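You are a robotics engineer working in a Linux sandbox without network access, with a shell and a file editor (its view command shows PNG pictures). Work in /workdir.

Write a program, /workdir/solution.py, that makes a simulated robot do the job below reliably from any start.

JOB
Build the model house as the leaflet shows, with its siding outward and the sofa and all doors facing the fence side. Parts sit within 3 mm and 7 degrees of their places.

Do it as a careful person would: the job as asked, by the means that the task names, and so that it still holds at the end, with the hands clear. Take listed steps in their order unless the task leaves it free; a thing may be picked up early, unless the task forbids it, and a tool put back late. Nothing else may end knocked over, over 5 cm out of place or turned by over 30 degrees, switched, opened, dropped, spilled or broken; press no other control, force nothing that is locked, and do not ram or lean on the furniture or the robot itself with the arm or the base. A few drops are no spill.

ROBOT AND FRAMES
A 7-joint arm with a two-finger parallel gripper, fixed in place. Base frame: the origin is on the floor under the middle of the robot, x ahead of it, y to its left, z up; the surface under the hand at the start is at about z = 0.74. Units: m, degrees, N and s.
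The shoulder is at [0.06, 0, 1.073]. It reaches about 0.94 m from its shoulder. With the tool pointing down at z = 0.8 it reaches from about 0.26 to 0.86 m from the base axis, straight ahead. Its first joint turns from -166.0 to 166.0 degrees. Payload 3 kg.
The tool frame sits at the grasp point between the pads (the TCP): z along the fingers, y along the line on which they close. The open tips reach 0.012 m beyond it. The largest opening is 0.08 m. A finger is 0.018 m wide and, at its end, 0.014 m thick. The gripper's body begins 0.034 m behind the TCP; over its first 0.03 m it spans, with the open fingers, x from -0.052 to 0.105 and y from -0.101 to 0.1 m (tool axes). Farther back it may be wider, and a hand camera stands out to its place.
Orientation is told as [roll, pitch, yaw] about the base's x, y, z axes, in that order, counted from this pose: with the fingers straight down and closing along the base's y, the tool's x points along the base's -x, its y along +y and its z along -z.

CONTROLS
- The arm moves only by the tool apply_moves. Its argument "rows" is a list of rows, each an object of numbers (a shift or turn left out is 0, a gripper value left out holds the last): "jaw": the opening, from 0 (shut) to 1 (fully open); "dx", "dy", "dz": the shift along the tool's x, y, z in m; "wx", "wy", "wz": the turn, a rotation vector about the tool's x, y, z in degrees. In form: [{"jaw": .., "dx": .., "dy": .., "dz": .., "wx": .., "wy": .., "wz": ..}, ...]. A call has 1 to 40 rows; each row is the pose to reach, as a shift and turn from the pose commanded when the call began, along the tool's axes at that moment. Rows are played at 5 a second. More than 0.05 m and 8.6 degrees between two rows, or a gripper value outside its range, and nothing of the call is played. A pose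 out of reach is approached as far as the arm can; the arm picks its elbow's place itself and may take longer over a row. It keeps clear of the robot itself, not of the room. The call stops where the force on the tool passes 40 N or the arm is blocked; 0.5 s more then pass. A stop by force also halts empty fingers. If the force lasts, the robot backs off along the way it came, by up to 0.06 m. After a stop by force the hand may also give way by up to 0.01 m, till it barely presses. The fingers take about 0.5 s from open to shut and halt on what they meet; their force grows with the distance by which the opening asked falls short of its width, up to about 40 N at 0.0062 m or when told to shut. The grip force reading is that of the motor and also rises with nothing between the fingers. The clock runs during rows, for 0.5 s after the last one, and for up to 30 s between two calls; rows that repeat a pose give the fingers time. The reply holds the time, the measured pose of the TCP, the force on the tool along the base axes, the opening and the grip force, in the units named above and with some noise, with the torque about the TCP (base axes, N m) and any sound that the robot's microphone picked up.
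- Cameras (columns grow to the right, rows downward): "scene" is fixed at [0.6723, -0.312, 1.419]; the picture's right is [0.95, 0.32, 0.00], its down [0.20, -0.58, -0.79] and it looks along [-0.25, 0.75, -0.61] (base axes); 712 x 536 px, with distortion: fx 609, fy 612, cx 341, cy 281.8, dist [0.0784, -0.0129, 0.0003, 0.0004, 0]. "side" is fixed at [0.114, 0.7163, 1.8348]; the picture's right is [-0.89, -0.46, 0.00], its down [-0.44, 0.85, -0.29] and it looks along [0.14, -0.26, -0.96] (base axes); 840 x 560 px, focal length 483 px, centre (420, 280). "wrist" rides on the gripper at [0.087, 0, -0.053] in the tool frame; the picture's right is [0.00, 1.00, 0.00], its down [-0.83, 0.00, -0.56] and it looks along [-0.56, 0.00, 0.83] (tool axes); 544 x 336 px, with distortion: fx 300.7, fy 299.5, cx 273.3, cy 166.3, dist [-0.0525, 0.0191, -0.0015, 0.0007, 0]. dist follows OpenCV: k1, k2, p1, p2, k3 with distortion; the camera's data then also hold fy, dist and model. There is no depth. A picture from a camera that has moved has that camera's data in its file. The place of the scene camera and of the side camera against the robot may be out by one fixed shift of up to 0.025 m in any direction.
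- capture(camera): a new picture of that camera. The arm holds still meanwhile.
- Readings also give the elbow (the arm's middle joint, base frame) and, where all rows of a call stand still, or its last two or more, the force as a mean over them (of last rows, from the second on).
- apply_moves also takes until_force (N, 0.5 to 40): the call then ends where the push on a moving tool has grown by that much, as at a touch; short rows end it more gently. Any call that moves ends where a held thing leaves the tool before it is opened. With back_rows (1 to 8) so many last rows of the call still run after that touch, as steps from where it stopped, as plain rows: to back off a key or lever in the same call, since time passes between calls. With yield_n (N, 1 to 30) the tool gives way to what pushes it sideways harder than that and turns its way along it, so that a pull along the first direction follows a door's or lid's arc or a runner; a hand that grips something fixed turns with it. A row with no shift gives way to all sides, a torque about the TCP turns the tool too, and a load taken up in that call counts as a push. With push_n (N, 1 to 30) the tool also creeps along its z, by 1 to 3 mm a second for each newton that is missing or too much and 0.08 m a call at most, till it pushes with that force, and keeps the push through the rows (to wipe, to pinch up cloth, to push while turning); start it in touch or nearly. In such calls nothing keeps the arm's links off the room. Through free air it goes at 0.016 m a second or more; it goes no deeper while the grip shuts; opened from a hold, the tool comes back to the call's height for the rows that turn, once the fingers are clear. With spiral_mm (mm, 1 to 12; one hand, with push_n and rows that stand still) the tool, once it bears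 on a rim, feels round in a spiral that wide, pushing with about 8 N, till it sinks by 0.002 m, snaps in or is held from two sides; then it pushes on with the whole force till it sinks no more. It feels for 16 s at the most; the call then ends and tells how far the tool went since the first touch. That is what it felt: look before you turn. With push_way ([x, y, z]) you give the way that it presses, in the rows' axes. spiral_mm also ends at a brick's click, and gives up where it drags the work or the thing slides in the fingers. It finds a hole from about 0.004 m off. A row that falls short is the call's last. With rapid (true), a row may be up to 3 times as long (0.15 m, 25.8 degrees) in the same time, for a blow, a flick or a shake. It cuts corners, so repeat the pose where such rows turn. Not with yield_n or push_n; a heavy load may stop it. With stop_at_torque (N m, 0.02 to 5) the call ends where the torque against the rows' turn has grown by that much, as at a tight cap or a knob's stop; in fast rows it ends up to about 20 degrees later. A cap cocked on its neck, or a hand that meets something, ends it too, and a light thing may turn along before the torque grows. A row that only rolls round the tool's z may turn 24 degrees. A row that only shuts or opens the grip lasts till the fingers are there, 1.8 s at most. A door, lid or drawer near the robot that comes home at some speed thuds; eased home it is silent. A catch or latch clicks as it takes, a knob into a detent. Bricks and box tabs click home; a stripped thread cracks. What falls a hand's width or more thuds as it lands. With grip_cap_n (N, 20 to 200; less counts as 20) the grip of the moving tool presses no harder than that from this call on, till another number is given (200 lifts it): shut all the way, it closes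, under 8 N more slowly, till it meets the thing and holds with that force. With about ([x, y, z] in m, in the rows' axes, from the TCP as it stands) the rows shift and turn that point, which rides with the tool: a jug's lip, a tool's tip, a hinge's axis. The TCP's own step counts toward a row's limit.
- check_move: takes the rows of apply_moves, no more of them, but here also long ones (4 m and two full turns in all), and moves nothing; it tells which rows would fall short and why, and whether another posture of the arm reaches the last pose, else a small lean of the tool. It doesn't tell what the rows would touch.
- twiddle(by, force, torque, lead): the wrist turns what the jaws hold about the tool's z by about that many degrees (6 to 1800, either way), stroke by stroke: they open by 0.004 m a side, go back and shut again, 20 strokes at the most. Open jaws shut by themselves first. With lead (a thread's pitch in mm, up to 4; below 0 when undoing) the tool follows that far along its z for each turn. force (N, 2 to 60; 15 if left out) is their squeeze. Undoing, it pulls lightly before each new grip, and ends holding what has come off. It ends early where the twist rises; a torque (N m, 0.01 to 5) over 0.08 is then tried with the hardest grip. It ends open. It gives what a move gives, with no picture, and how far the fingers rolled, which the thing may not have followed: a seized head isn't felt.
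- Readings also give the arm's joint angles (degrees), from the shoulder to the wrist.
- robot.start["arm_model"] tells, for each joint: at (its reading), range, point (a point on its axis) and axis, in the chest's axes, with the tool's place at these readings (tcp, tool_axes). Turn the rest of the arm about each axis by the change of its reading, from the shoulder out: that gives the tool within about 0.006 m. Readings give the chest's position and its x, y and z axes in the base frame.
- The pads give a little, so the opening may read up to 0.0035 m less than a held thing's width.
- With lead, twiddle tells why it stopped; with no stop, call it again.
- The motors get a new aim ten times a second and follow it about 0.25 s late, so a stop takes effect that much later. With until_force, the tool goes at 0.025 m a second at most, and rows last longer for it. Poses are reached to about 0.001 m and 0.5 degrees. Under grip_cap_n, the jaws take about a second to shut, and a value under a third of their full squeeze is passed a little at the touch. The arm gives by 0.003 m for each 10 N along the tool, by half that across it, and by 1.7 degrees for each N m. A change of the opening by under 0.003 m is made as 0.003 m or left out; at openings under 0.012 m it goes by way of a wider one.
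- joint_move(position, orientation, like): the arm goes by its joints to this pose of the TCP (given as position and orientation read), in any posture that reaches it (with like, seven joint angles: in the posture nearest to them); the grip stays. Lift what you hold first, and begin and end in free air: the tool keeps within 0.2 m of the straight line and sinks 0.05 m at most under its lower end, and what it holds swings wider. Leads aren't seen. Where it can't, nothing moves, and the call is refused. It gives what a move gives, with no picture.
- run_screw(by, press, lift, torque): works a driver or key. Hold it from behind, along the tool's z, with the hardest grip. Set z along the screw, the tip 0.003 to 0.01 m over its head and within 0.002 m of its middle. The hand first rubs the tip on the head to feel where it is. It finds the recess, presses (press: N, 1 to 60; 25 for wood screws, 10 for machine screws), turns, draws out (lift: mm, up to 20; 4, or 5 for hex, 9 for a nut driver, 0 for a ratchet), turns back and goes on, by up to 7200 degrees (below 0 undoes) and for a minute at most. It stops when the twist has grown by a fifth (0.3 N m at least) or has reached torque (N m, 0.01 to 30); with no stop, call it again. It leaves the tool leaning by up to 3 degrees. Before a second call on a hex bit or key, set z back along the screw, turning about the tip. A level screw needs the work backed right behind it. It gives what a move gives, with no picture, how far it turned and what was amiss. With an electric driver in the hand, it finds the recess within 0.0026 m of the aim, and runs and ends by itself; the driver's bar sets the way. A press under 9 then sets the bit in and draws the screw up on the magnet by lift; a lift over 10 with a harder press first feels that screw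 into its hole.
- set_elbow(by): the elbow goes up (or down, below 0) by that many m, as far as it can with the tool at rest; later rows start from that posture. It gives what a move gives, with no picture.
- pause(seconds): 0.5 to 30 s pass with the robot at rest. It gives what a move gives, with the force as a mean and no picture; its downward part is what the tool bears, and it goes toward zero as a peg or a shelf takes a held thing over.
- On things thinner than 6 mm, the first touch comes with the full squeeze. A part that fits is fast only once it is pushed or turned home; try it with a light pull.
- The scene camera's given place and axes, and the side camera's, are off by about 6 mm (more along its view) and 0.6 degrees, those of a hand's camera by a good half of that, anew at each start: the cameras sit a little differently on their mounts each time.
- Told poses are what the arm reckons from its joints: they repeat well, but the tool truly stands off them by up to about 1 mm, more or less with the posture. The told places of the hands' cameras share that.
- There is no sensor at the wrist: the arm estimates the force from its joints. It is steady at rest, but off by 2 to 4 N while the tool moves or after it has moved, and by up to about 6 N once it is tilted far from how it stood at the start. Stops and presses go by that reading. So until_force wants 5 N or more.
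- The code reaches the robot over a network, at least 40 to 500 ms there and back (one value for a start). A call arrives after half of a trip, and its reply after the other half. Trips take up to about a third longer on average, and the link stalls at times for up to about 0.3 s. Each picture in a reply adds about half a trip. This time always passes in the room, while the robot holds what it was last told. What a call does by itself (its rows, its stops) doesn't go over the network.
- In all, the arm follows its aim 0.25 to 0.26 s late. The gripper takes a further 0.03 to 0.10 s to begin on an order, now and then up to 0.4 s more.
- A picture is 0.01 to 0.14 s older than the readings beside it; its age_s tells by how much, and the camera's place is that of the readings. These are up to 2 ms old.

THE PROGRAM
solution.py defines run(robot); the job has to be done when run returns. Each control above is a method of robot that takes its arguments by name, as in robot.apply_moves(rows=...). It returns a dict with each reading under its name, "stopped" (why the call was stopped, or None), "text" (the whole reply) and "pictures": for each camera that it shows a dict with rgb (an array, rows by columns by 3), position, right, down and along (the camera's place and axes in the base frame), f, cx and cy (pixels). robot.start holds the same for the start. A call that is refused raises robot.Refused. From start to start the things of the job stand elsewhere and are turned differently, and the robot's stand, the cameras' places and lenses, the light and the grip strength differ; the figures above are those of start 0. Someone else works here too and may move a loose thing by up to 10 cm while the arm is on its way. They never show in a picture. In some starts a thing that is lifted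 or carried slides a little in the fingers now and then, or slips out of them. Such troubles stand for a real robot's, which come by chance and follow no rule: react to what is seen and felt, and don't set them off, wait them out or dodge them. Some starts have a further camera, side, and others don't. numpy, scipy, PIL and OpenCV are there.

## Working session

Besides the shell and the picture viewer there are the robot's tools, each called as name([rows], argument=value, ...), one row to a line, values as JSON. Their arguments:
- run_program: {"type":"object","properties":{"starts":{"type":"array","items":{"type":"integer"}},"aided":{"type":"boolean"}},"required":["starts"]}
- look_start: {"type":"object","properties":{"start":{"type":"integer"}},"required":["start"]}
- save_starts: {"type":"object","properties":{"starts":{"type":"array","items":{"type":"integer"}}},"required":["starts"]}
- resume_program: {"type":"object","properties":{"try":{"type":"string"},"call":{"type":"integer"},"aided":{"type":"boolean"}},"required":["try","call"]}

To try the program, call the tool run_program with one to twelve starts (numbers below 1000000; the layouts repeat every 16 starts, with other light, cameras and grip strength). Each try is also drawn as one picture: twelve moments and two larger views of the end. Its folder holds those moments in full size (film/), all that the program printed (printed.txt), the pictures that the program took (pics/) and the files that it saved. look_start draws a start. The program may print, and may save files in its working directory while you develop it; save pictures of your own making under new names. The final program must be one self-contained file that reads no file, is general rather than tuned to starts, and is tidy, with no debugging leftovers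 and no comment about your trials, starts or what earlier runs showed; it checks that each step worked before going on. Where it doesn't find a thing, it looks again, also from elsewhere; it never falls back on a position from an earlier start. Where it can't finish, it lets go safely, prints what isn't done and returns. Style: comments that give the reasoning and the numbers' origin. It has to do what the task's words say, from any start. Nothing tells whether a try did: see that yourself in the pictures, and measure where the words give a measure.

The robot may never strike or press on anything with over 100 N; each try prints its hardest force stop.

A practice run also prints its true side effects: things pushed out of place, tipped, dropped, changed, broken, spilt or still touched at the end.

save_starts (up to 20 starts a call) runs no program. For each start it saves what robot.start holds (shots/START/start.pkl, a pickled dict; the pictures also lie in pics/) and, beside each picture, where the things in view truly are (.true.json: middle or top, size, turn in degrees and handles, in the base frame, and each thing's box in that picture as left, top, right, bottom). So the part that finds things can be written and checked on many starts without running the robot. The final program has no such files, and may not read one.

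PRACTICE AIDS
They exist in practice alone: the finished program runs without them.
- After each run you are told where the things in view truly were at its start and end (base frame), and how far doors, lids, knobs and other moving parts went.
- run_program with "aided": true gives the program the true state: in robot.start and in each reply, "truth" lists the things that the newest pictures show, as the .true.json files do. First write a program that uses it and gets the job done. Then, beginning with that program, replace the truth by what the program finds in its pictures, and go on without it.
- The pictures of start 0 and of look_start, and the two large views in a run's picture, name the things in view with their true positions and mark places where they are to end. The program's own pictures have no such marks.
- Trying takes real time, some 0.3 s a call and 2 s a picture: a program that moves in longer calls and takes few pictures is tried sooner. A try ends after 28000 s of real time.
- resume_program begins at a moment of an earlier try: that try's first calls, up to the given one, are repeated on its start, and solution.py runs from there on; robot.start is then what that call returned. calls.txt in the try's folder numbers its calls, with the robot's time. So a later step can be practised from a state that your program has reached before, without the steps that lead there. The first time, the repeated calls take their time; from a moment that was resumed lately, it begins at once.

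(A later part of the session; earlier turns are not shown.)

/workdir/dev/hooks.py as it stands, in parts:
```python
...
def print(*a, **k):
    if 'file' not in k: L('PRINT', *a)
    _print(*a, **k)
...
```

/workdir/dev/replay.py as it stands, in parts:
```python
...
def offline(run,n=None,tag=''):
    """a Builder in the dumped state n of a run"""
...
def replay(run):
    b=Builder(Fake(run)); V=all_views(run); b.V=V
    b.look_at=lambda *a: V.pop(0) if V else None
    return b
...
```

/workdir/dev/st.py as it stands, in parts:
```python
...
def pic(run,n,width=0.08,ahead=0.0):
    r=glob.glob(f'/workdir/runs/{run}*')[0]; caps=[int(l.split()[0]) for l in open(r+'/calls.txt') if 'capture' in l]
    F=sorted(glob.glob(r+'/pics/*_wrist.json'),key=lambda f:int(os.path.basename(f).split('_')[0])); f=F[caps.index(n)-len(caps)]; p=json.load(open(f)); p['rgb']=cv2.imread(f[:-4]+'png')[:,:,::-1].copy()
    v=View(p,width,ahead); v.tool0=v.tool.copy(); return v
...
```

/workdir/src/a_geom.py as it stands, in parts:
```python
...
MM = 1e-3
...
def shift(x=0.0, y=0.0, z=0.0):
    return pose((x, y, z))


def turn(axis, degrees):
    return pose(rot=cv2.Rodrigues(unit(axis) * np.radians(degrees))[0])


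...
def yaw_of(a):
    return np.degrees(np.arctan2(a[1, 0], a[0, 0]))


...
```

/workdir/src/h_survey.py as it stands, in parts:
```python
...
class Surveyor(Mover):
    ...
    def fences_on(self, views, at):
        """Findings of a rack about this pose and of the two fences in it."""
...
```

```bash
cd /workdir; cat src/b_kit.py; cat dev/replay.py; cat dev/x_survey.py; cat dev/build.py
```

```text
# ---------------------------------------------------------------- the kit
# All sizes are in mm, measured once on close pictures of the parts. A part's frame has z up,
# its origin in the middle of the face it rests on when built in, and its front (siding, door,
# seat) toward -y. The base's origin is the middle of its lawn, with the fence side toward -y.

HOUSE_X, HOUSE_Y = -75.0, 35.0
WALL_HIGH, TAB_DEEP = 62.0, 8.0


def above(z):
    return lambda a, b: max(a[2], b[2]) > z + 0.01


def on_front(s, y, cx, wide, z0, z1, paint=None):
    """A painted rectangle on a face that looks toward -y."""
    s.loop(np.array([(cx - wide / 2, y, z0), (cx + wide / 2, y, z0),
                     (cx + wide / 2, y, z1), (cx - wide / 2, y, z1)]), -Y)
    if paint:
        s.spots([(cx + i * wide, y, z0 + k * (z1 - z0))
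                 for i in (-0.25, 0, 0.25) for k in (0.25, 0.5, 0.75)], -Y, paint)


def lawn_map():
    """The base's paints every 5 mm: fine enough to tell a fallen wall from the wooden floors."""
    points = np.array(list(itertools.product(range(-165, 166, 5), range(-105, 106, 5), (0, -10))), float)
    paints = np.where(points[:, 2] < 0, "wood", "green")
    for paint, middle, size, is_round in [
            ("grey", (HOUSE_X, -59), (16, 92), False), ("grey", (40, -47), (44, 116), False),
            ("grey", (124, 52), 64, True), ("wood", (124, 52), 51, True),
            ("wood", (HOUSE_X, HOUSE_Y), (133, 96), False),
            ("wood", (40, 45), (49, 67), False), ("wood", (124, -45), (23, 29), False)]:
        paints[np.linalg.norm((points[:, :2] - middle) / size, 2 if is_round else np.inf, axis=1) <= 0.5] = paint
    return points * MM, paints


def make_base():
    s = Shape().solid(box(330, 210, (-20, 0)), edges=lambda a, b: min(a[2], b[2]) > -1)
    hx, hy = HOUSE_X, HOUSE_Y
    for opening in [(hx, hy - 45, 95.8, 6.7), (hx, hy + 45, 95.8, 6.7),
                    (hx - 63, hy, 6.7, 72.8), (hx + 63, hy, 6.7, 72.8),
                    (-122, -88, 51.2, 5.7), (-28, -88, 51.2, 5.7),
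                    (40, 45, 49.2, 67.2), (124, -45, 23.2, 29.2), (-93, 43, 45.2, 21.2)]:
        s.loop(rect(*opening, 0), Z)
    for ring in [(124, 52, 51.2), (124, 52, 64.3), (-41, 49, 19.2)]:
        s.loop(circle(*ring, 0, 48), Z)
    for x, y in ((hx - 8, -14), (hx + 8, -14), (18, 11), (62, 11)):   # path and driveway
        s.line((x, -105, 0), (x, y, 0), Z)
    s.spots([(x, y, 0) for x in (-155, -110, -40, 5, 80, 155) for y in (-70, -40)], Z, "green")
    s.spots([(x, y, 0) for x in (-155, 5, 80) for y in (10, 50, 95)], Z, "green")
    s.spots([(x, y, 0) for x in (-120, -95, -70, -45) for y in (10, 68)], Z, "wood")
    s.spots([(40, y, 0) for y in (-85, -55, -25, -5)], Z, "grey")
    s.spots([(40, 30, 0), (40, 60, 0), (124, 52, 0), (124, -45, 0)], Z, "wood")   # the recesses' floors
    s.finish().paint_map = lawn_map()
    return s


def make_table():
    """Its origin is the middle of its top, with the robot toward -y."""
    s = Shape().solid(box(1200, 700, (-25, 0)), bevel=2, edges=lambda a, b: min(a[2], b[2]) > -1)
    s.spots([(x, -330, 0) for x in range(-550, 551, 100)], Z, "table")
    s.spots([(x, y, 0) for x in (-580, 580) for y in range(-300, 100, 100)], Z, "table")
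    return s.finish()


def make_surroundings():
    """In the table's frame: the wall with its brochure rack, the water cooler and the dispenser."""
    s = Shape()
    for x, y in (((-900, 900), (290, 500)), ((-900, -620), (-150, 290)), ((650, 900), (150, 290))):
        s.solid(box(x, y, (0, 1000)), edges=False)
    return s.finish()


RACK_WALL_SLOTS = [(0, y) for y in (-67.5, -22.5, 22.5, 67.5)]
RACK_FENCE_SLOTS = [(x, 135.5) for x in (-45, 45)]


def make_rack(loaded=False):
    """Its origin lies on its top, midway between the two middle wall slots."""
    s = Shape().solid(box(176, (-89, 157), (-18, 0)), edges=above(-18))
    s.spots([(x, y, 0) for x in (-80, -68, 68, 80) for y in range(-80, 100, 30)], Z, "slate")
    s.spots([(x, y, 0) for x in (-70, -25, 25, 70) for y in (110, 150)], Z, "slate")
    for x, y in () if loaded else RACK_FENCE_SLOTS:
        s.loop(rect(x, y, 51.2, 5.7, 0), Z)
    for (_, y), side in itertools.product(() if loaded else RACK_WALL_SLOTS, (-3.35, 3.35)):
        s.line((-36, y + side, 0), (36, y + side, 0), Z)
    for _, y in RACK_WALL_SLOTS if loaded else ():
        s.solid(box(96, (y - 3, y + 3), (0, WALL_HIGH)), edges=lambda a, b: a[0] != b[0] and a[2] > 0)
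        s.spots([(x, y, WALL_HIGH) for x in range(-42, 43, 12)], Z, "wood")
    return s.finish()


def make_leaflet():
    """A board that leans back from its foot, with all the room under it counted as solid."""
    lean = turn(X, 60)
    face = apply(lean, rect(0, 155, 424, 310, 0)) + 2 * Z
    s = Shape().solid(np.r_[face, face * [1, 1, 0], rect(0, 90, 424, 180, 0)], edges=False)
    s.loop(face, lean[:3, 2])
    s.loop(apply(lean, rect(102, 45.5, 108, 69, 0)) + 2 * Z, lean[:3, 2])   # the view from above
    printed = {"green": [(60, 27), (90, 27), (132, 20), (150, 40), (-62, 38), (-85, 22)],
               "red": [(60, 48), (60, 68), (90, 48), (90, 68), (-120, 72), (-105, 68)],
               "paper": [(x, y) for x in (-185, -25, 25, 185) for y in (25, 60)]}
    for paint, places in printed.items():
        s.spots(apply(lean, [(x, y, 0) for x, y in places]) + 2 * Z, lean[:3, 2], paint)
    return s.finish()


def make_wall(long, windows, door=False, peg=False):
    s = Shape().solid(box(long, 6, (0, WALL_HIGH)))
    s.solid(box(long - 24, 6, (-TAB_DEEP, 0)), edges=False)
    for x in windows:
        on_front(s, -3, x, 22.5, 22.5, 47.5, "glass")
    if door:
        on_front(s, -3, 0, 19, 0, 45, "door")
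    if peg:
        s.solid(drum(5, WALL_HIGH, WALL_HIGH + 7.5, 12), edges=False)
    along = np.linspace(-long / 2 + 5, long / 2 - 5, 9)
    s.spots([(x, -3, z) for x in along for z in (52, 57)], -Y, "yellow")
    s.spots([(x, -3, z) for x in along[[0, 1, 2, 6, 7, 8]] for z in (8, 15)], -Y, "yellow")
    s.spots([(x, 3, z) for x in along for z in (15, 35, 55)], Y, "wood")
    s.spots([(x, 0, WALL_HIGH) for x in along], Z, "wood")
    for side in (-1, 1):
        s.spots([(side * long / 2, 0, z) for z in (10, 25, 40, 55)], side * X, "wood")
    return s.finish()


def make_fence():
    s = Shape().solid(box(76, 4.5, (0, 5)), "white", bevel=0.4)
    for x in range(-35, 36, 10):
        s.solid(box((x - 3, x + 3), 4.5, (5, 28)), "white", bevel=0.6, edges=above(5), step=8)
    s.solid(box(70, 3, (16, 20)), edges=False)
    s.solid(box(50, 4.5, (-TAB_DEEP, 0)), edges=False)
    return s.finish()


def make_sofa():
    s = Shape().solid(box(44, 20, (0, 14)), "blue", bevel=2,
                      edges=lambda a, b: min(a[2], b[2]) < 1 or max(a[1], b[1]) < 0)
    s.solid(box(43.6, (4, 10), (14, 26)), "blue", bevel=2, edges=above(14))
    for x in ((-21.8, -17), (17, 21.8)):
        s.solid(box(x, (-10, 4), (14, 20)), "blue", bevel=1.5,
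                edges=lambda a, b: max(a[2], b[2]) > 15 and min(a[1], b[1]) < 0)
    return s.finish()


def make_heater():
    s = Shape().solid(np.r_[drum(18, 0, 39), circle(0, 0, 16.5, 41), circle(0, 0, 13, 42)], edges=False)
    for a, b in zip(circle(0, 0, 18, 0), np.roll(circle(0, 0, 18, 0), 1, axis=0)):
        out = unit(a + b)
        s.line(a, b, out, -Z, bevel=1, rim_only=True)
        s.line(a + 42 * Z, b + 42 * Z, out, Z, bevel=3.5, rim_only=True)
        s.line(a + Z, a + 39 * Z, out, apply(turn(Z, 360 / 32), out), rim_only=True)
    for z in (10, 20, 30):
        for p in circle(0, 0, 18, z, 8):
            s.spots(p, unit(p * [1, 1, 0]), "steel")
    s.spots(circle(0, 0, 11, 42, 6), Z, "steel")
    return s.solid(drum(6, 42, 47, 16), edges=above(42)).finish()


def make_attic():
    s = Shape().solid(box(140, 100, (0, 8)), "wood", step=12)
    s.solid(box(50, 12, (8, 26)), "wood", bevel=0.8, step=8)
    for x in (-63, 63):
        s.loop(circle(x, 0, 6.6, 8, 16), Z)
    return s.finish()


ROOF_RIDGE, ROOF_EAVE = 44.0, 1.3
CHIMNEY_X = 52.0


def make_house_roof():
    def slope(y):
        return ROOF_RIDGE - abs(y) * (ROOF_RIDGE - ROOF_EAVE) / 56

    ends = [(x, y, slope(y)) for x in (-75, 75) for y in (-56, 0, 56)]
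    s = Shape().solid(np.r_[rect(0, 0, 150, 112, 0), ends], "red", step=12,
                      edges=lambda a, b: a[1] != 0 or b[1] != 0)
    s.solid(box((-43, 27), 12, (slope(6), 56)), "red", bevel=1.2, edges=above(slope(6)), step=8)
    half = 7.6
    for side in (-1, 1):
        normal = (0, side * (ROOF_RIDGE - ROOF_EAVE), 56)
        rim = [(CHIMNEY_X + i * half, side * j * half, slope(j * half))
               for i, j in ((-1, 0), (-1, 1), (1, 1), (1, 0))]
        for a, b in zip(rim, rim[1:]):
            s.line(a, b, normal)
    return s.finish()


def make_chimney():
    s = Shape().solid(box(14, 14, (0, 39)), "brick", bevel=0.5, edges=lambda a, b: min(a[2], b[2]) < 1)
    return s.solid(box(17, 17, (39, 43)), "dark", bevel=0.5).finish()


def make_garage():
    s = Shape().solid(box(48, 66, (0, 44)))
    s.loop(rect(0, 0, 38, 56, 44), Z)
    on_front(s, -33, 0, 38, 4, 36, "grey")
    for side in (-1, 1):
        s.spots([(side * 24, y, z) for y in (-24, -8, 8, 24) for z in (10, 22, 34)], side * X, "yellow")
        s.spots([(side * 21.5, y, 44) for y in (-24, -8, 8, 24)], Z, "yellow")
        s.spots([(x, side * 30.5, 44) for x in (-15, 0, 15)], Z, "yellow")
        s.spots([(side * 22, -33, 10), (side * 22, -33, 28), (side * 10, -33, 41)], -Y, "yellow")
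    s.spots([(x, 33, z) for x in (-10, 0, 10) for z in (12, 20, 28)], Y, "yellow")
    # Only the shade of its hollow tells its top from its bottom.
    s.spots([(x, y, 44) for x in (-15, 0, 15) for y in (-24, -8, 8, 24)], Z, "shade")
    s.spots([(x, y, 0) for x in (-15, 0, 15) for y in (-24, -8, 8, 24)], -Z, "yellow")
    return s.finish()


def make_garage_roof():
    s = Shape().solid(box(54, 72, (0, 9)), "dark", bevel=0.5, step=10)
    s.loop(rect(0, 0, 37, 55, -8), -Z)
    s.spots([(x, y, -8) for x in range(-14, 15, 7) for y in range(-24, 25, 8)], -Z, "wood")
    return s.solid(box(37, 55, (-8, 0)), edges=False).finish()


def make_pool():
    s = Shape().solid(drum(50, 0, 20, 48))
    s.loop(circle(0, 0, 45, 20, 48), Z)
    s.spots(np.r_[circle(0, 0, 34, 20, 12), circle(0, 0, 16, 20, 6)], Z, "water")
    s.spots(circle(0, 0, 34, 0, 6), -Z, "white")
    for p in circle(0, 0, 50, 10, 8):
        s.spots(p, unit(p * [1, 1, 0]), "white")
    return s.finish()


def make_doghouse():
    ridge = [(0, -14, 30), (0, 14, 30)]
    s = Shape().solid(np.r_[box(22, 28, (0, 20)), ridge], bevel=0.6)
    arch = [(5.2 * np.cos(a), -14, 12.3 + 5.2 * np.sin(a)) for a in np.linspace(0, np.pi, 6)]
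    s.loop(np.array([(5.2, -14, 4.5), *arch, (-5.2, -14, 4.5)]), -Y)
    s.spots([(x, -14, z) for x in (-2.5, 0, 2.5) for z in (7.5, 10.5, 13.5)], -Y, "hole")
    s.spots([(0, -14, 1.5), (0, -14, 22), (-8, -14, 6), (8, -14, 6), (-8, -14, 15), (8, -14, 15)], -Y, "orange")
    s.spots([(x, 14, z) for x in (-2.5, 0, 2.5) for z in (7.5, 10.5, 13.5)], Y, "orange")
    s.spots([(x, y, 0) for x in (-6, 6) for y in (-9, 0, 9)], -Z, "orange")
    for side in (-1, 1):
        s.spots([(side * 11, y, z) for y in (-9, 0, 9) for z in (6, 14)], side * X, "orange")
        s.spots([(side * x, y, 30 - x * 10 / 11) for x in (3, 7) for y in (-9, 0, 9)],
                unit((side * 10, 0, 11)), "orange")
    return s.finish()


def make_finger(side):
    """In the tool's axes, with its pad's face at y = 0."""
    s, mirror = Shape(), np.array([1, side, 1])
    s.solid(box(18, (0, 14.6), (-5, 12)) * mirror, edges=False)
    s.solid(np.r_[box(18, (9, 16), (-5, -4)), box(21, (17, 27), (-34, -19))] * mirror, edges=False)
    s.line(mirror * (9, 9.35, -3), mirror * (9, 9.35, 7), X)      # dark pad against white finger
    s.line(mirror * (9, 1, 10.15), mirror * (9, 8, 10.15), X)     # the pad's tip, rounded off
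    s.line(mirror * (7, 8.55, -5.1), mirror * (-7, 8.55, -5.1), -Z)   # the pad's back
    s.halo = 2 * MM
    return s.finish()


def kind(shape, paints, period, grips=()):
    """Tells a shape what a search for it and a grasp on it have to know.

    paints: what to look for; period: the turn about z after which it is the same (0: round);
    grips: boxes with the axes along which the jaws may close on them.
    """
    shape.paints, shape.period, shape.grips = paints, period, grips
    shape.likes = [turn(Z, a) for a in np.arange(0, 360, period or 15)]
    return shape


def wall_kind(long, windows, **features):
    return kind(make_wall(long, windows, **features), ("yellow", "wood"), 360,
                [(box(long, 6, (0, WALL_HIGH)), "y"), (box(long - 24, 6, (-TAB_DEEP, WALL_HIGH)), "z")])


BASE = kind(make_base(), ("green",), 360)
RACK, FULL_RACK = kind(make_rack(), ("slate",), 360), kind(make_rack(loaded=True), ("slate",), 360)
TABLE_TOP = kind(make_table(), ("table",), 360)
LEAFLET, SURROUNDINGS = make_leaflet(), make_surroundings()
LOOSE = {   # the large and plain ones first: each one found narrows the search for the rest
    "house roof": kind(make_house_roof(), ("red",), 360, [(box((-43, 27), 12, (40, 56)), "y")]),
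    "attic floor": kind(make_attic(), ("wood",), 180, [(box(50, 12, (8, 26)), "xy")]),
    "garage": kind(make_garage(), ("yellow",), 360, [(box(48, 66, (0, 44)), "xy")]),
    "garage roof": kind(make_garage_roof(), ("dark",), 180, [(box(54, 72, (0, 9)), "xy")]),
    "pool": kind(make_pool(), ("water",), 0, [(box(6, 50, (0, 20)), "y")]),
    "sofa": kind(make_sofa(), ("blue",), 360, [(box(44, 20, (0, 19)), "x"), (box(44, 20, (0, 17)), "y")]),
    "doghouse": kind(make_doghouse(), ("orange",), 360, [(box(22, 28, (0, 20)), "x"), (box(20, 28, (0, 24)), "y")]),
    "chimney": kind(make_chimney(), ("brick", "dark"), 90,
                    [(box(17, 17, (39, 43)), "y"), (box(14, 14, (0, 39)), "y"), (box(14, 14, (0, 43)), "z")]),
    "heater": kind(make_heater(), ("steel",), 0, [(box(6, 18, (0, 39)), "y"), (box(6, 6, (0, 47)), "z")]),
}
WALLS = {"end wall": wall_kind(96, [0], peg=True), "door wall": wall_kind(119, [-37, 37], door=True),
         "window wall": wall_kind(119, [-37, 0, 37])}
FENCE = kind(make_fence(), ("white",), 180, [(box(76, 4.5, (0, 28)), "xy"), (box(50, 4.5, (-TAB_DEEP, 28)), "z")])
KINDS = {**LOOSE, **WALLS, "fence": FENCE}


class Place:
    """Where a part is to go (mm, degrees), in the frame of what carries it.

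    entry: how far above its place the part is when it starts to fit in.
    lead_in: the way down to there, as (shift along the part, height, tilt).
    rest: the pose in which it is let go at that spot, the one it settles in, and how unwelcome
    that is as a stop on the way.
    low_rim: like entry, for the lowest side of a hole whose rim isn't level.
    """

    def __init__(self, carrier, at, entry, lead_in=(), rest=(np.eye(4), np.eye(4), 1.5), low_rim=None):
        self.carrier, self.entry = carrier, entry * MM
        self.inside = ((low_rim or entry) - 1.5) * MM   # below this it has passed every rim
        self.rest, self.settled, self.cost = rest
        self.seat = max(2 * MM, 0.3 * self.entry) if entry else 12 * MM   # from here it drops home by itself
        self.at = flat(*np.multiply(at[:3], MM), at[3])
        self.lead_in = [shift(x * MM, 0, z * MM) @ turn(Y, tilt)
                        for x, z, tilt in [*(lead_in or [(0, entry + 12, 0)]), (0, entry + 3, 0)]]


class Step:
    def __init__(self, name, part, *place, **details):
        self.name, self.shape, self.place = name, KINDS[part], Place(*place, **details)


# A long wall has only 0.5 mm a side between the end walls, but these can lean outward a little.
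# So one corner dips in first and pushes its end wall aside, which makes room for the other.
BETWEEN_WALLS = [(-2.5, WALL_HIGH + 14, 4), (-2.5, WALL_HIGH, 4), (2, WALL_HIGH, 4), (2, WALL_HIGH - 5, 0),
                 (0, WALL_HIGH - 9, 0)]

# The leaflet's steps 2 to 8. Within a step the lower part comes first, to leave the hand room.
STEPS = [
    Step("sofa", "sofa", "base", (-93, 43, -5, 0), 5),
    Step("heater", "heater", "base", (-41, 49, -7, 0), 7),
    Step("left wall", "end wall", "base", (HOUSE_X - 63, HOUSE_Y, 0, -90), TAB_DEEP),
    Step("right wall", "end wall", "base", (HOUSE_X + 63, HOUSE_Y, 0, 90), TAB_DEEP),
    Step("door wall", "door wall", "base", (HOUSE_X, HOUSE_Y - 45, 0, 0), TAB_DEEP, BETWEEN_WALLS),
    Step("window wall", "window wall", "base", (HOUSE_X, HOUSE_Y + 45, 0, 180), TAB_DEEP, BETWEEN_WALLS),
    Step("garage", "garage", "base", (40, 45, -5, 0), 5),
    Step("attic floor", "attic floor", "base", (HOUSE_X, HOUSE_Y, WALL_HIGH, 0), 7.5),
    Step("garage roof", "garage roof", "garage", (0, 0, 44, 0), 8),
    Step("house roof", "house roof", "attic floor", (0, 0, 8, 0), 18),
    Step("pool", "pool", "base", (124, 52, -5, 0), 5),
    Step("doghouse", "doghouse", "base", (124, -45, -5, 0), 5),
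    Step("chimney", "chimney", "house roof", (CHIMNEY_X, 0, 26, 0), 18, low_rim=12),   # its hole cuts the ridge
    Step("right fence", "fence", "base", (-28, -88, 0, 0), TAB_DEEP),
    Step("left fence", "fence", "base", (-122, -88, 0, 0), TAB_DEEP),
]
"""dev: offline survey from a run's recorded pictures"""
exec(open('/workdir/dev/st.py').read())
for _m in sorted(glob.glob('/workdir/src/[g-z]_*.py')): exec(compile(open(_m).read(),_m,'exec'),globals())
def all_views(run):
    r=glob.glob(f'/workdir/runs/{run}*')[0]; return [pic(run,int(l.split()[0])) for l in open(r+'/calls.txt') if 'capture' in l]
class Fake:
    class Refused(Exception): pass
    def __init__(s,run):
        k=int(run.split('start')[1])%16; s.start=pickle.load(open(f'/workdir/shots/{k}/start.pkl','rb')); s.start.setdefault('stopped',None)
def offline(run,n=None,tag=''):
    """a Builder in the dumped state n of a run"""
    b=Builder(Fake(run))
    if n is not None:
        f=sorted(glob.glob(f'/workdir/runs/{run}*/st/{n:03d}_*{tag}*.pkl'))[0]; d=pickle.load(open(f,'rb')); dec=lambda x: x and Body(x[0],SHN[x[1]],x[2],x[3])
        b.things={x[0]:dec(x) for x in d['things']}; b.carriers=d['carriers']; b.held=dec(d['held']); b.sight.mount=d['mount']; b.sight.table_tint=d['white']
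        b.table=d['table']; b.used=b.built={'base':'base','rack':'rack',**d['built']}; b.arm.aim=d['aim']; b.arm.at=d['at']; b.arm.width=d['width']; b.arm.skew=d['skew']; b.unknown=TALLEST['loose part']; b.views=[]; b.d=d
        b.top=Body('table',TABLE_TOP,d['top'] if 'top' in d else b.things['leaflet'].at@shift(0,-0.09)); b.put(Body('surroundings',SURROUNDINGS,b.top.at))
    return b
def replay(run):
    b=Builder(Fake(run)); V=all_views(run); b.V=V
    b.look_at=lambda *a: V.pop(0) if V else None
    return b
def mosaic(b,views,frame,xr=(-0.8,0.8),yr=(-0.75,0.4),res=0.003):
    xs,ys=np.meshgrid(np.arange(*xr,res),np.arange(yr[1],yr[0],-res)); P=apply(frame,np.c_[xs.ravel(),ys.ravel(),0*xs.ravel()]); P[:,2]=b.table
    out=np.zeros((len(P),3)); best=np.full(len(P),9.)
    for v in views:
        q=apply(inv(v.tool@b.sight.mount),P); uv,ok=v.pixels(q); ok&=uv[:,1]<FINGER_ROW; dist=np.linalg.norm(q,axis=1); ok&=dist<best
        out[ok]=sample(v.rgb,uv[ok]); best[ok]=dist[ok]
    im=np.ascontiguousarray((255*(out.reshape(xs.shape+(3,))[:,:,::-1]/255)**0.75).astype(np.uint8))
    px=lambda p:(np.c_[(apply(inv(frame),p)[:,0]-xr[0])/res,(yr[1]-apply(inv(frame),p)[:,1])/res]).astype(np.int32)
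    return im,px
def fake_slots(b):
    b.slots=[(Place('rack',(*s,0,y),8),l*MM) for s,l in zip(RACK_FENCE_SLOTS+RACK_WALL_SLOTS,(76,76,119,96,96,119)) for y in (0,180)]
def find_state(run,tag): return int(os.path.basename(sorted(glob.glob(f'/workdir/runs/{run}/st/*{tag}*.pkl'))[0])[:3])
def leg_text(b,r):
    if not r: return 'NO WAY'
    c,leg,place=r; g=leg.grasp; T=[a@h.like@g.tool for a,h in ((leg.start.at,leg.take),(b.goal(place),Stand(leg.start.moved(b.goal(place)),b.room(leg.start.name)).hold(leg.index,False)))]
    return 'total %.1f leg %.1f w%.0f a%d at %s lean %.0f/%.0f -> %s %s up %s'%(c,leg.cost,g.width/MM,g.area,np.round(g.tool[:3,3]/MM),*[np.degrees(np.arccos(-t[2,2]*0.99999))*(1 if t[2,0]>0 else -1) for t in T],place.carrier,np.round(place.at[:2,3]/MM),np.round(place.rest[2,:3],1))
import pickle,time
def run(robot):
    arm=Arm(robot); t0=time.time()
    v=View(robot.start['pictures']['scene']); r,g,b=cv2.split(v.smooth)
    m=(g>1.18*r)&(g>1.35*b)&(g>25)
    ys,xs=np.nonzero(m)
    rays=np.c_[(xs-v.centre[0])/v.focal[0],(ys-v.centre[1])/v.focal[1],np.ones(len(xs))]@v.told[:3,:3].T
    P=v.told[:3,3]+rays*((0.76-v.told[2,3])/rays[:,2])[:,None]; P=P[(np.hypot(P[:,0],P[:,1])<0.85)]
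    c=np.median(P,0); P=P[np.linalg.norm(P-c,axis=1)<0.22]; c=(np.percentile(P,3,0)+np.percentile(P,97,0))/2
    az=bearing(c); print('base',c,az)
    out=[]
    def visit(t):
        path=swing(arm.aim,t); ok=arm.go(path)
        print(ok,arm.stopped,np.round(arm.joints),np.round(posture(t)),np.round(apart(arm.at,t),4),round(time.time()-t0,1))
        out.append((robot.capture(camera='wrist')['pictures']['wrist'],arm.width,arm.at,arm.joints))
    arm.go([raised(arm.aim,1.10-arm.aim[2,3])])
    side=1 if bearing(arm.at[:3,3])>az else -1
    for rad,dip,azs in ((0.24,66,(50,17,-17,-50)),(0.44,62,(-52,-17,17,52))):
        for a in azs:
            h=az+side*a; eye=SHOULDER*[1,1,0]+rad*turn(Z,h)[:3,0]+1.15*Z
            visit(aimed(eye,h,dip,0))
    for tw,dip in ((150,62),(75,56),(-80,56),(0,75)):
        visit(aimed(c,az+tw,dip,0.30 if tw!=150 else 0.34) if tw!=150 else aimed(c-0.04*turn(Z,az)[:3,0],az+tw,72,0.36))
    pickle.dump(out,open('views.pkl','wb'))
"""build.py [final] [state=RUN:N] [extra dev modules]: concatenates src modules (+ logging unless final) into solution.py"""
import sys,os,glob,base64
parts=[open(f).read().strip('\n') for f in sorted(glob.glob('/workdir/src/*.py'))]
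args=sys.argv[1:]
if 'final' not in args:
    parts.append(open('/workdir/dev/x_log.py').read().replace('#HOOKS',open('/workdir/dev/hooks.py').read()))
    for m in args:
        if m.startswith('state='):
            r,n=m[6:].split(':'); f=sorted(glob.glob(f"/workdir/runs/{r}*/st/{int(n):03d}_*.pkl"))[-1]; print(f)
            parts.append('import base64\n_STATE=pickle.loads(base64.b64decode(%r))\n'%base64.b64encode(open(f,'rb').read())+open('/workdir/dev/x_resume.py').read())
        else: parts.append(open(f'/workdir/dev/{m}.py').read())
open('/workdir/solution.py','w').write('\n\n\n'.join(parts)+'\n')
compile(open('/workdir/solution.py').read(),'solution.py','exec')
```

```bash
cd /workdir; cat src/d_find.py; cat runs/038_start246/log.txt | head -80; cat runs/038_start246/calls.txt | cut -c1-100
```

```text
# ---------------------------------------------------------------- finding things

RESTING = (5, 5, 0.4, 0.15, 0.15, 6)   # leeway of a thing that stands on something level
CELL = 4 * MM


def grid_step(shape):
    return float(np.clip(shape.radius / 14, 1.5 * MM, 10 * MM))


def turned_about_middle(shape, at, axis, angles):
    pivot = pose(apply(at, shape.middle))
    return [pivot @ turn(axis, angle) @ inv(pivot) @ at for angle in angles]


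def turn_step(shape):
    """An angle that moves the shape's rim by a little more than a step of the search."""
    return np.degrees(1.6 * grid_step(shape) / shape.radius)


class Finder(Sight):
    """Finds shapes in pictures: first by their paint, then by their edges."""

    def patches(self, view, paints):
        if paints == ("steel",):
            # Grey on the grey table: a patch that is darker and bluer than a plain table round it.
            tint = view.tint - self.table_tint.astype(np.float32)
            own, around = cv2.GaussianBlur(tint, (0, 0), 2), cv2.medianBlur(
                np.clip(tint * 100 + 128, 0, 255).astype(np.uint8), 41) / np.float32(100) - 1.28
            odd = np.clip((own - around) @ [-10, 10, -1.5], 0, 1)
            return (odd * (np.abs(own) < (0.1, 0.1, 0.9)).all(2)
                    * (np.abs(around) < (0.04, 0.04, 0.55)).all(2)).astype(np.float32)
        return np.max([self.likeness(view.tint, paint) for paint in paints], axis=0)

    def covered(self, view, bodies):
        """The pixels that these bodies or the fingers take up."""
        mask = np.zeros(view.rgb.shape[:2], np.uint8)
        mask[FINGER_ROW:] = 1
        for body in bodies:
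            for corners in body.shape.corners:
                points = apply(self.in_camera(view, body), corners)
                if points[:, 2].min() > 0.03:
                    cv2.fillConvexPoly(mask, cv2.convexHull(view.pixels(points)[0].astype(np.int32)), 1)
        return cv2.dilate(mask, np.ones((5, 5), np.uint8)).astype(np.float32)

    def from_above(self, views, images, centre, span, height, others=()):
        """Cells of a level plane, and the mean of what the images show there beside the others."""
        line = np.arange(-span, span, CELL)
        cells = np.stack(np.meshgrid(centre[0] + line, centre[1] + line, [height]), -1).reshape(-1, 3)
        total, looks = np.zeros((2, len(cells)))
        for view, image in zip(views, images):
            uv, inside = view.pixels(apply(inv(view.tool @ self.mount), cells))
            inside[inside] = sample(self.covered(view, others), uv[inside]) < 0.5
            total[inside] += sample(image, uv[inside])
            looks += inside
        return cells, (total / (looks + 0.6)).reshape(len(line), -1)

    def seeds(self, views, shape, height, centre, span, others):
        """Places where all views that look there see a patch of its paint, the best first."""
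        patches = [self.patches(view, shape.paints) for view in views]
        cells, level = self.from_above(views, patches, centre, span, height, others)
        width = np.sort(shape.high - shape.low)[1] / CELL
        level = ndimage.gaussian_filter(level, width / 4)
        # A small thing is a patch on its own, not a piece of a large one.
        level = level - 0.7 * ndimage.gaussian_filter(level, width)
        peaks = np.flatnonzero((level == ndimage.maximum_filter(level, max(width, 5))) & (level > 0.02))
        return cells[peaks[np.argsort(-level.ravel()[peaks])]]

    def best_views(self, views, point, count):
        """The nearest views that have a point well inside their picture."""
        ranked = []
        for view in views:
            own = apply(inv(view.tool @ self.mount), [point])
            (u, v), inside = (a[0] for a in view.pixels(own))
            edge = min(u, view.size[0] - u, v, FINGER_ROW + 40 - v)
            if inside and edge > 0:
                ranked.append((np.linalg.norm(own) + 0.3 * max(0, 1 - edge / 60), view))
        return [view for _, view in sorted(ranked, key=lambda r: r[0])[:count]]

    def judge(self, views, body, others):
        return Finding(body, *self.quality(views, body, others))

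    def locate(self, views, body, others, starts, span, leeway=RESTING, axes=(X, Y), keep=3):
        """Searches about these poses and fits the best; gives Findings, the best first."""
        shape, step, out = body.shape, grid_step(body.shape), []
        for at in self.search(views, body, others, starts, span, step, axes, keep):
            if step > 2.5 * MM:
                near = turned_about_middle(shape, at, np.cross(*axes), np.linspace(-1, 1, 9) * turn_step(shape))
                at = self.search(views, body, others, near, 1.6 * step, step / 4, axes, keep=1)[0]
            out.append(self.judge(views, self.fit(views, body.moved(at), others, leeway, (4, 2))[0], others))
        return sorted(out, key=lambda f: -f.merit)

    def either_way(self, views, body, others):
        """A standing body fitted as it is and turned round, the better Finding first."""
        both = []
        for at in (body.at, body.at @ turn(Z, 180)):
            both += self.locate(views, body, others, [at], 2 * grid_step(body.shape) + 0.1 * body.shape.radius)[:1]
        return sorted(both, key=lambda f: -f.merit)

    def standing_near(self, views, body, others, floor, point, span):
        """The best Finding of a body that stands upright near a point, turned any way."""
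        shape = body.shape
        start = shift(point[0], point[1], floor - shape.low[2]) @ pose(-shape.middle * [1, 1, 0])
        starts = turned_about_middle(shape, start, Z, np.arange(0, shape.period + 1e-3, turn_step(shape)))
        return self.locate(views, body, others, starts, span)[0]


class Finding:
    def __init__(self, body, edges, paint, support=0):
        self.body, self.edges, self.paint, self.support = body, edges, paint, support
        # The right paint alone proves little: the table is as pale as a fence.
        self.merit = edges + min(paint, 1.7 * edges)
[4 6s cpu4] cand base ['e0.65 p0.92']
[27 51s cpu7] calibrated -0.1 -5.6 1.0 0.3 0.0 -0.1 table 0.7394 vs truth [ 0.4 -0.6 -0.5] yaw -0.4 tilt 0
[27 51s cpu17] cand rack ['e0.72 p0.72']
[27 51s cpu17]   confirm rack True
[29 66s cpu18]   fences_on ['e0.65 p0.66', 'e0.43 p0.72', 'e0.28 p0.91']
[29 66s cpu19]   fences_on ['e0.53 p0.65', 'e0.00 p0.88', 'e0.01 p0.87']
[29 66s cpu21]   walls_on ['e0.48 p0.08', 'e0.93 p0.83', 'e0.90 p0.86', 'e0.88 p0.78']
[31 76s cpu22]   fences_on ['e0.53 p0.53', 'e0.16 p0.46', 'e0.17 p0.29']
[31 76s cpu23]   fences_on ['e0.54 p0.53', 'e0.09 p0.88', 'e0.04 p0.88']
[31 76s cpu26]   walls_on ['e0.38 p0.13', 'e0.94 p0.78', 'e0.93 p0.58', 'e0.91 p0.54']
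[31 76s cpu26] PRINT Stopped: the parts in the rack couldn't be told apart.
[32 82s cpu26] DONE 0 MB 371
[32 82s cpu26] PRINT Not done: sofa, heater, left wall, right wall, door wall, window wall, garage, attic floor, garage roof, house roof, pool, doghouse, chimney, right fence, left fence
[32 82s cpu26] END
1 2.8 s apply_moves
2 3.1 s capture
3 5.9 s apply_moves
4 6.2 s capture
5 13.3 s apply_moves
6 13.6 s capture
7 16.0 s apply_moves
8 16.4 s capture
9 18.9 s apply_moves
10 19.2 s capture
11 21.6 s apply_moves
12 21.9 s capture
13 24.1 s apply_moves
14 24.4 s capture
15 26.9 s apply_moves
16 27.2 s capture
17 29.6 s apply_moves
18 29.9 s capture
19 34.4 s apply_moves
20 34.7 s capture
21 40.3 s apply_moves
22 41.8 s apply_moves
23 42.1 s capture
24 45.5 s apply_moves
25 45.8 s capture
26 51.3 s apply_moves
27 51.6 s capture
28 66.4 s apply_moves
29 66.7 s capture
30 76.0 s apply_moves
31 76.3 s capture
32 82.4 s apply_moves
```

```bash
cd /workdir; cat > /tmp/t1.py <<'EOF'
exec(open('/workdir/dev/replay.py').read())
run='038_start246'
b=offline(run,32,'end')
V=[pic(run,int(l.split()[0]),0.08,b.d['ahead']) for l in open(f'/workdir/runs/{run}/calls.txt') if 'capture' in l]
b.views=V[:-2]
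rack=b.things['rack'].at
print(rack[:3,3],yaw_of(rack))
for views in ([V[-2]],V[-2:]):
  for dy in (0,45,-45,90,-90):
    for way in (0,180):
        t=time.time()
        f=b.fences_on(views,rack@shift(0,dy*MM)@turn(Z,way))
        print(dy,way,np.round(f[0].body.at[:3,3],4),round(yaw_of(f[0].body.at),1),['%.2f'%x.merit for x in f],'%.2f'%sum(x.merit for x in f),round(time.time()-t,1))
EOF
python /tmp/t1.py; cat dev/st.py | head -40
```

```text
[0.498 0.622 0.757] 91.0725754070788
0 0 [0.497 0.622 0.757] 90.9 ['1.38', '0.90', '0.72'] 2.99 2.6
0 180 [0.496 0.622 0.757] -89.8 ['1.28', '0.13', '0.22'] 1.64 1.6
45 0 [0.452 0.621 0.757] 90.0 ['1.52', '0.00', '0.00'] 1.52 0.8
45 180 [0.452 0.622 0.757] -90.5 ['1.53', '1.69', '1.69'] 4.91 1.8
-45 0 [0.543 0.62  0.757] 90.2 ['1.05', '0.33', '0.45'] 1.84 1.7
-45 180 [0.543 0.62  0.757] -89.9 ['0.98', '0.00', '0.15'] 1.13 1.5
90 0 [0.408 0.62  0.757] 90.2 ['1.25', '0.08', '0.05'] 1.38 1.7
90 180 [0.407 0.62  0.757] -89.0 ['1.24', '0.50', '0.48'] 2.22 1.4
-90 0 [0.588 0.62  0.757] 90.2 ['0.68', '0.32', '0.35'] 1.35 1.3
-90 180 [0.588 0.62  0.757] -89.8 ['0.62', '0.00', '0.14'] 0.76 1.8
0 0 [0.497 0.622 0.757] 91.1 ['1.21', '0.44', '0.46'] 2.12 2.1
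0 180 [0.498 0.624 0.757] -89.8 ['1.21', '0.08', '0.08'] 1.37 2.2
45 0 [0.453 0.624 0.757] 90.3 ['1.40', '0.21', '0.22'] 1.83 1.6
45 180 [0.453 0.62  0.757] -89.8 ['1.47', '1.66', '1.69'] 4.81 1.8
-45 0 [0.543 0.62  0.757] 90.2 ['0.98', '0.31', '0.30'] 1.59 1.8
-45 180 [0.543 0.62  0.757] -89.8 ['0.94', '0.00', '0.11'] 1.05 1.6
90 0 [0.408 0.62  0.757] 90.2 ['1.13', '0.24', '0.20'] 1.58 1.9
90 180 [0.408 0.62  0.757] -89.0 ['1.09', '0.44', '0.48'] 2.01 2.0
-90 0 [0.588 0.62  0.757] 90.3 ['0.69', '0.36', '0.40'] 1.45 1.8
-90 180 [0.588 0.62  0.757] -89.8 ['0.64', '0.00', '0.14'] 0.78 1.5
"""dev: load a dumped state. st(run,n) -> (S, view, things, held, d)"""
exec(open('/workdir/dev/data.py').read())
import json
SHN={**KINDS,'base':BASE,'rack':RACK,'full rack':FULL_RACK,'leaflet':LEAFLET,'surroundings':SURROUNDINGS}
def pic(run,n,width=0.08,ahead=0.0):
    r=glob.glob(f'/workdir/runs/{run}*')[0]; caps=[int(l.split()[0]) for l in open(r+'/calls.txt') if 'capture' in l]
    F=sorted(glob.glob(r+'/pics/*_wrist.json'),key=lambda f:int(os.path.basename(f).split('_')[0])); f=F[caps.index(n)-len(caps)]; p=json.load(open(f)); p['rgb']=cv2.imread(f[:-4]+'png')[:,:,::-1].copy()
    v=View(p,width,ahead); v.tool0=v.tool.copy(); return v
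def st(run,n,tag=''):
    f=sorted(glob.glob(f'/workdir/runs/{run}*/st/{n:03d}_*{tag}*.pkl'))[-1]; d=pickle.load(open(f,'rb')); S=Tracer(); S.mount=d['mount']; S.table_tint=d['white']
    dec=lambda x: x and Body(x[0],SHN[x[1]],x[2],x[3])
    return S,pic(run,d['pic'],d['width'],d.get('ahead',0)),{x[0]:dec(x) for x in d['things']},dec(d['held']),d
```

```bash
cd /workdir; cat src/i_build.py
```

```text
# ---------------------------------------------------------------- building

SOFT_GRIP, FULL_GRIP = 20, 200
EASY = 5          # the cost of a carry that no detour could better by much
FAIR_PINCH = 13   # and of a pinch that is likelier to work than a push


class Builder(Pusher):
    """Takes the parts to their places."""

    def __init__(self, robot):
        super().__init__(robot)
        self.done = []
        self.leg = None          # the carry that is under way
        self.target = None       # the Place where it was to end
        self.taken = None        # and its part, as it sat in the fingers at first

    def build(self):
        for step in STEPS:
            # A mishap may have knocked other parts, and after the garage the house is closed.
            if self.insist(step) > 1 or step.name in ("garage", STEPS[-1].name):
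                self.mend()

    def insist(self, step):
        """Does a step; tells how many tries that took."""
        for tries in range(1, 9):
            try:
                self.recover(step)
                if tries == 4:   # a knocked part may lie in the way
                    self.mend()
                self.do(step)
                self.done.append(step)
                return tries
            except Trouble as trouble:
                print(f"{step.name}: {trouble}")
        raise Trouble(f"the {step.name} couldn't be built in")

    def mend(self):
        """Looks at the work from all sides, and does those steps again whose parts don't sit."""
        views = self.look_round(self.things["base"].at[:3, 3] + 0.03 * Z, 0.33, 58)
        self.see_stand(views, "base")
        for step in [step for step in STEPS if step in self.done]:
            name = self.used[step.name]
            if self.open_to(views, name) and not self.seen_at(views, name, step.place):
                self.done.remove(step)
                self.lose(name)
                self.insist(step)

    def recover(self, step):
        """Gets back to empty fingers and a known pose for every part."""
        if self.held and self.arm.gripping:
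            self.put_aside()
        if self.held:
            self.write_off()
        for name in list(self.lost):
            self.find_again(name, step.place)

    def do(self, step):
        names = [b.name for b in self.things.values() if b.shape is step.shape and b.name not in self.used.values()]
        for _ in range(9):
            parts = [self.things[name] for name in ([self.used[step.name]] if step.name in self.used else names)]
            if self.sits(parts[0], step.place):
                return self.put(parts[0].moved(self.goal(step.place)), self.used[step.place.carrier])
            routes = [route for route in (self.route(part, step.place) for part in parts) if route]
            if routes:
                _, leg, place = min(routes, key=lambda route: route[0])
                self.used[step.name] = leg.start.name
                self.carry(leg, place)
            else:
                self.make_room(min(parts, key=lambda part: np.linalg.norm(part.at[:3, 3] - SHOULDER)), step.place)
        raise Trouble("it doesn't get nearer to its place")

    def carry(self, leg, place):
        self.take(leg, place)
        self.set_down(place)

    def make_room(self, part, home):
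        """For a part that the hand can't get at: sets a neighbour aside if that will help, or else pushes it."""
        def distance(body):
            return np.linalg.norm(apply(body.at, body.shape.middle) - apply(part.at, part.shape.middle))

        def freedom_without(bodies):
            return Stand(part, Room([b for b in self.others(part.name) if b not in bodies], self.table)).freedom()

        loose = [b for b in self.others(part.name) if b.shape in KINDS.values() and b.name not in self.used.values()]
        near = sorted([b for b in loose if distance(b) < 0.2], key=distance)
        if freedom_without(near) > freedom_without([]):
            for other in sorted(near, key=lambda body: -freedom_without([body])):
                start, room = self.stand_of(other), self.room(other.name)
                legs = [(start.carry_to(Stand(other.moved(self.goal(place)), room), start_first=True), place)
                        for place in self.parks(other) if not place.carrier and place.rest[2, 2] > 0.999]
                if any(leg for leg, _ in legs):
                    return self.carry(*min([pair for pair in legs if pair[0]], key=lambda pair: pair[0].cost))
        stand = self.stand_of(part, pinches_of)
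        pinch = stand.carry_to(stand, start_first=True)
        push = None if self.carriers[part.name] or pinch and pinch.cost < FAIR_PINCH else self.plan_push(part)
        if push:
            self.push_clear(part, *push)
        elif pinch:
            self.take(pinch)
            self.lay_down()
        else:
            self.lose(part.name)
            raise Trouble("there is no way to take it to its place")
        return self.find_again(part.name, home)

    def lay_down(self):
        """Leaves what is in the fingers on a free spot, any way up."""
        spot = apply(self.top.at, next(self.free_spots(self.room())) * MM)
        tool = with_stance(spot, (np.clip(stance(self.arm.aim)[0], -100, 190), 0, 0))
        middle = apply(tool @ self.held.at, self.held.shape.middle)
        self.travel(raised(pose(spot - middle) @ tool, self.held.shape.radius + 2 * CLEAR))
        self.lower()

    def lower(self):
        """Goes straight down till the part touches, or the fingertips nearly do, and lets go."""
        arm = self.arm
        arm.go([raised(arm.aim, self.table + 15 * MM - arm.aim[2, 3])], row=4.5 * MM, until_force=TOUCH)
        self.write_off()
        self.let_go(min(arm.width + 0.02, FULL_OPENING))

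    def write_off(self):
        self.lost[self.held.name], self.held = self.held.moved(self.arm.at @ self.held.at, False), None

    def free_spots(self, room):
        """The three roomiest spots of the table within easy reach, well apart (mm, in its frame)."""
        spots = np.array([(x, y, 0) for x in range(-500, 501, 25) for y in range(-270, 151, 25)], float)
        points = apply(self.top.at, spots * MM)
        reach = np.linalg.norm((points - SHOULDER)[:, :2], axis=1)
        # A round part may roll, so the table's edge counts like an obstacle.
        inside = np.minimum((TABLE_TOP.high - np.abs(spots * MM))[:, :2].min(1), 0.15)
        merit = np.array([room.gap(point[None], most) for point, most in zip(points, inside)])
        merit -= 0.25 * np.abs(reach - 0.5)
        for _ in range(3):
            best = spots[merit.argmax()]
            merit[np.linalg.norm(spots - best, axis=1) < 120] = -np.inf
            yield best

    def parks(self, part):
        """Places where a part can be set down, to be taken another way."""
        def roomy(place):
            return all(room.gap(apply(self.spot(place) @ at, skin_of(part.shape)), CLEAR) > CLEAR / 2
                       for at in (place.rest, place.settled))

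        room, long = self.room(part.name, -1), (part.shape.high - part.shape.low)[0]
        out = [slot for slot, longest in self.slots if part.shape not in LOOSE.values() and long <= longest
               and all(apart(self.goal(slot), body.at)[0] > 0.02 for body in self.things.values())]
        for spot, rest in itertools.product(self.free_spots(room), rests_of(part.shape)):
            upright = rest[0][2, 2] > 0.999
            yaws = range(0, max(part.shape.period, 1) if upright else 360, 45)
            out += filter(roomy, (Place(None, (*spot, yaw), 0, rest=rest) for yaw in yaws))
        return out

    def route(self, part, home):
        """The cheapest way home as (cost, first Leg, the Place where that ends), or None."""
        room, stands = self.room(part.name), {}

        def stand(at):
            if at.tobytes() not in stands:
                stands[at.tobytes()] = Stand(part.moved(at), room)
            return stands[at.tobytes()]

        start, end = self.stand_of(part), stand(self.goal(home))
        leg = start.carry_to(end)
        if leg and leg.cost < EASY:
            return leg.cost, leg, home
        parks = self.parks(part)
        stops = [(stand(self.goal(place)), stand(self.spot(place) @ place.settled)) for place in parks]
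        way = cheapest_way([(start, start), (end, end), *stops], np.array([0, 0] + [place.cost for place in parks]))
        return way and (*way[:2], [None, home, *parks][way[2]])

    def hold_at(self, place):
        """The Hold with which the part in the fingers can be left at a Place, or None."""
        return Stand(self.held.moved(self.goal(place), False), self.room()).hold(self.leg.index, False)

    def put_aside(self):
        """Sets the part down again; on the bare table, if it didn't go into the rack."""
        holds = [(self.hold_at(place), place) for place in self.parks(self.held)
                 if self.target and (not place.carrier or place.carrier != self.target.carrier)]
        holds = [(hold.cost + place.cost, place) for hold, place in holds if hold]
        return self.set_down(min(holds, key=lambda pair: pair[0])[1]) if holds else self.lay_down()

    def take(self, leg, target=None):
        self.leg, self.target, name, grasp = leg, target, leg.start.name, leg.grasp
        grip = leg.take.like @ grasp.tool
        views = self.side_view(name, leg.start.at @ grip)
        self.travel(raised(backed(leg.start.at @ grip), STANDOFF - BACK), leg.take.opening)
        found = self.see_part(views + [self.arm.look()], name)
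        if found.merit > LIKELY:
            self.follow(found.body)
        elif name != self.just_found:
            self.lose(name)
            raise Trouble("it isn't where it was")
        self.just_found, tool = None, self.things[name].at @ grip
        self.arm.go([raised(backed(tool), 0.75 * STANDOFF - BACK)])
        if self.arm.go([backed(tool), tool], row=0.005, until_force=PUSH):
            self.arm.learn()
        elif apart(self.arm.at, tool)[0] < 2 * MM:   # the fingertips have come down beside a flat part
            self.arm.go([raised(self.arm.at, 1 * MM)])
        else:
            self.give_up(name, tool, "the fingers met something")
        # Closing centres the part between the pads and squares it; along the pads it stays put.
        off = step_of(inv(self.arm.at) @ tool) * [1, 0, 1, 0, 1, 0]
        # Pads that wedge a part against what it stands on press hard, so the full squeeze comes in the air.
        self.arm.grip(0, grip_cap_n=SOFT_GRIP)
        if not grasp.square.width - 4.5 * MM < self.arm.width < grasp.width + 1.5 * MM:
            self.give_up(name, tool, "the jaws didn't close on it")
        self.held = Body(name, self.things.pop(name).shape, from_step(off) @ inv(grasp.square.tool), held=True)
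        self.arm.gripping, self.taken = True, self.held
        if self.carriers[name] == "rack":
            self.pull_rack()
        start = self.arm.aim
        self.arm.play([raised(start, h * MM) for h in (1, 3, 6)])
        self.arm.play([raised(start, h * MM) for h in (10, 18, 30, 45)], 0,
                      grip_cap_n=FULL_GRIP if grasp.area > 40 else SOFT_GRIP)

    def let_go(self, opening):
        self.arm.grip(opening)
        out = backed(self.arm.aim)
        self.arm.play([between(self.arm.aim, out, share) for share in (0.12, 0.32, 0.6, 1)]
                      + [raised(out, share * (STANDOFF - BACK)) for share in (0.6, 1)])

    def give_up(self, name, tool, reason):
        self.failed.append(tool)
        self.lose(name)
        self.let_go(self.leg.take.opening)
        raise Trouble(reason)

    def set_down(self, place):
        """Takes the part in the fingers to a Place, feels it in and lets go."""
        def tool_for(offset):
            return self.spot(place) @ offset @ place.rest @ hold.like @ inv(self.held.at)

        def miss():
            return (self.arm.at @ self.held.at @ inv(hold.like) - self.goal(place))[:3, 3]

        def height():
            return miss()[2]

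        def slid_to_rim():
            self.held = self.taken
            return self.held.moved(inv(self.arm.at) @ raised(self.arm.at @ self.held.at, place.entry - height()))

        def look(blocked):
            view = self.arm.look()
            self.see_held(view, blocked)
            if place.carrier:
                self.see_carrier([view], self.used[place.carrier])

        self.target, hold, inside = place, None, place.inside
        for tries in range(6):
            if not hold or np.linalg.norm(miss()[:2]) > 0.025 or height() > place.lead_in[0][2, 3] + 0.045:
                hold = self.hold_at(place)
                if not hold:
                    raise Trouble("the hand has no room at its place")
                self.travel(raised(tool_for(place.lead_in[0]), 0.02))
                look(blocked=False)
                continue
            # A part that got as far as the rim only has to come up a little for the next try.
            at_rim = height() <= place.entry + 5 * MM
            way = [shift(z=place.entry + 8 * MM), place.lead_in[-1]] if at_rim else place.lead_in
            self.arm.go([tool_for(way[0])], row=0.008)
            if self.arm.go([tool_for(p) for p in way[1:]], row=3 * MM, until_force=TOUCH):
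                self.arm.learn()
                self.arm.go([tool_for(shift(z=-2.5 * MM))], row=1.2 * MM, until_force=TOUCH)
            if height() > place.seat:
                # Stopped a little short of the rim, it has slid down the pads, which the picture hardly shows.
                if 3 * MM < height() - place.entry < 10 * MM:
                    self.held = slid_to_rim()
                look(blocked=True)
            if max(place.seat, inside) < height() < place.entry + 3 * MM and np.linalg.norm(miss()[:2]) < 1.2 * MM:
                self.arm.feel_down(PUSH, 3 * MM)
                look(blocked=True)
            if place.seat < height() < inside:
                self.arm.go([raised(self.arm.aim, -height() - 2.5 * MM)], row=1.2 * MM, until_force=PUSH)
            # One that is in but twice goes no deeper may sit lower in the fingers; the last look tells.
            if height() < place.seat or (tries > 1 and height() < inside):
                return self.leave(place, hold)
        raise Trouble("it doesn't go in")

    def leave(self, place, hold):
        name, carrier = self.held.name, self.used.get(place.carrier)
        self.put(self.held.moved(self.goal(place) @ hold.like, False), carrier)
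        self.held = None
        self.let_go(hold.opening)
        views = [self.arm.look()] + self.side_view(name, self.arm.aim)
        if carrier:
            self.see_carrier(views, carrier)
        if not (np.allclose(place.rest, place.settled) and self.seen_at(views, name, place)):
            self.lose(name)
            if carrier:
                raise Trouble("it doesn't seem to sit right")
            self.find_again(name, place)   # on the table it may well have fallen over, or was meant to

    def finish(self):
        """Leaves nothing in the fingers and the hand well clear."""
        arm = self.arm
        with contextlib.suppress(Trouble):
            if self.held and arm.gripping:
                self.put_aside()
        with contextlib.suppress(Trouble):
            if self.held and arm.gripping:
                self.lower()
        with contextlib.suppress(Trouble):
            arm.go([raised(arm.aim, max(0, self.table + 0.25 - arm.aim[2, 3]))])


def run(robot):
    builder = Builder(robot)
    try:
        builder.survey()
        builder.build()
    except (Trouble, robot.Refused) as trouble:
        print(f"Stopped: {trouble}.")
    finally:
        builder.finish()
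    missing = [step.name for step in STEPS if step not in builder.done]
    print("Not done: " + ", ".join(missing) if missing else "The house is built.")
```

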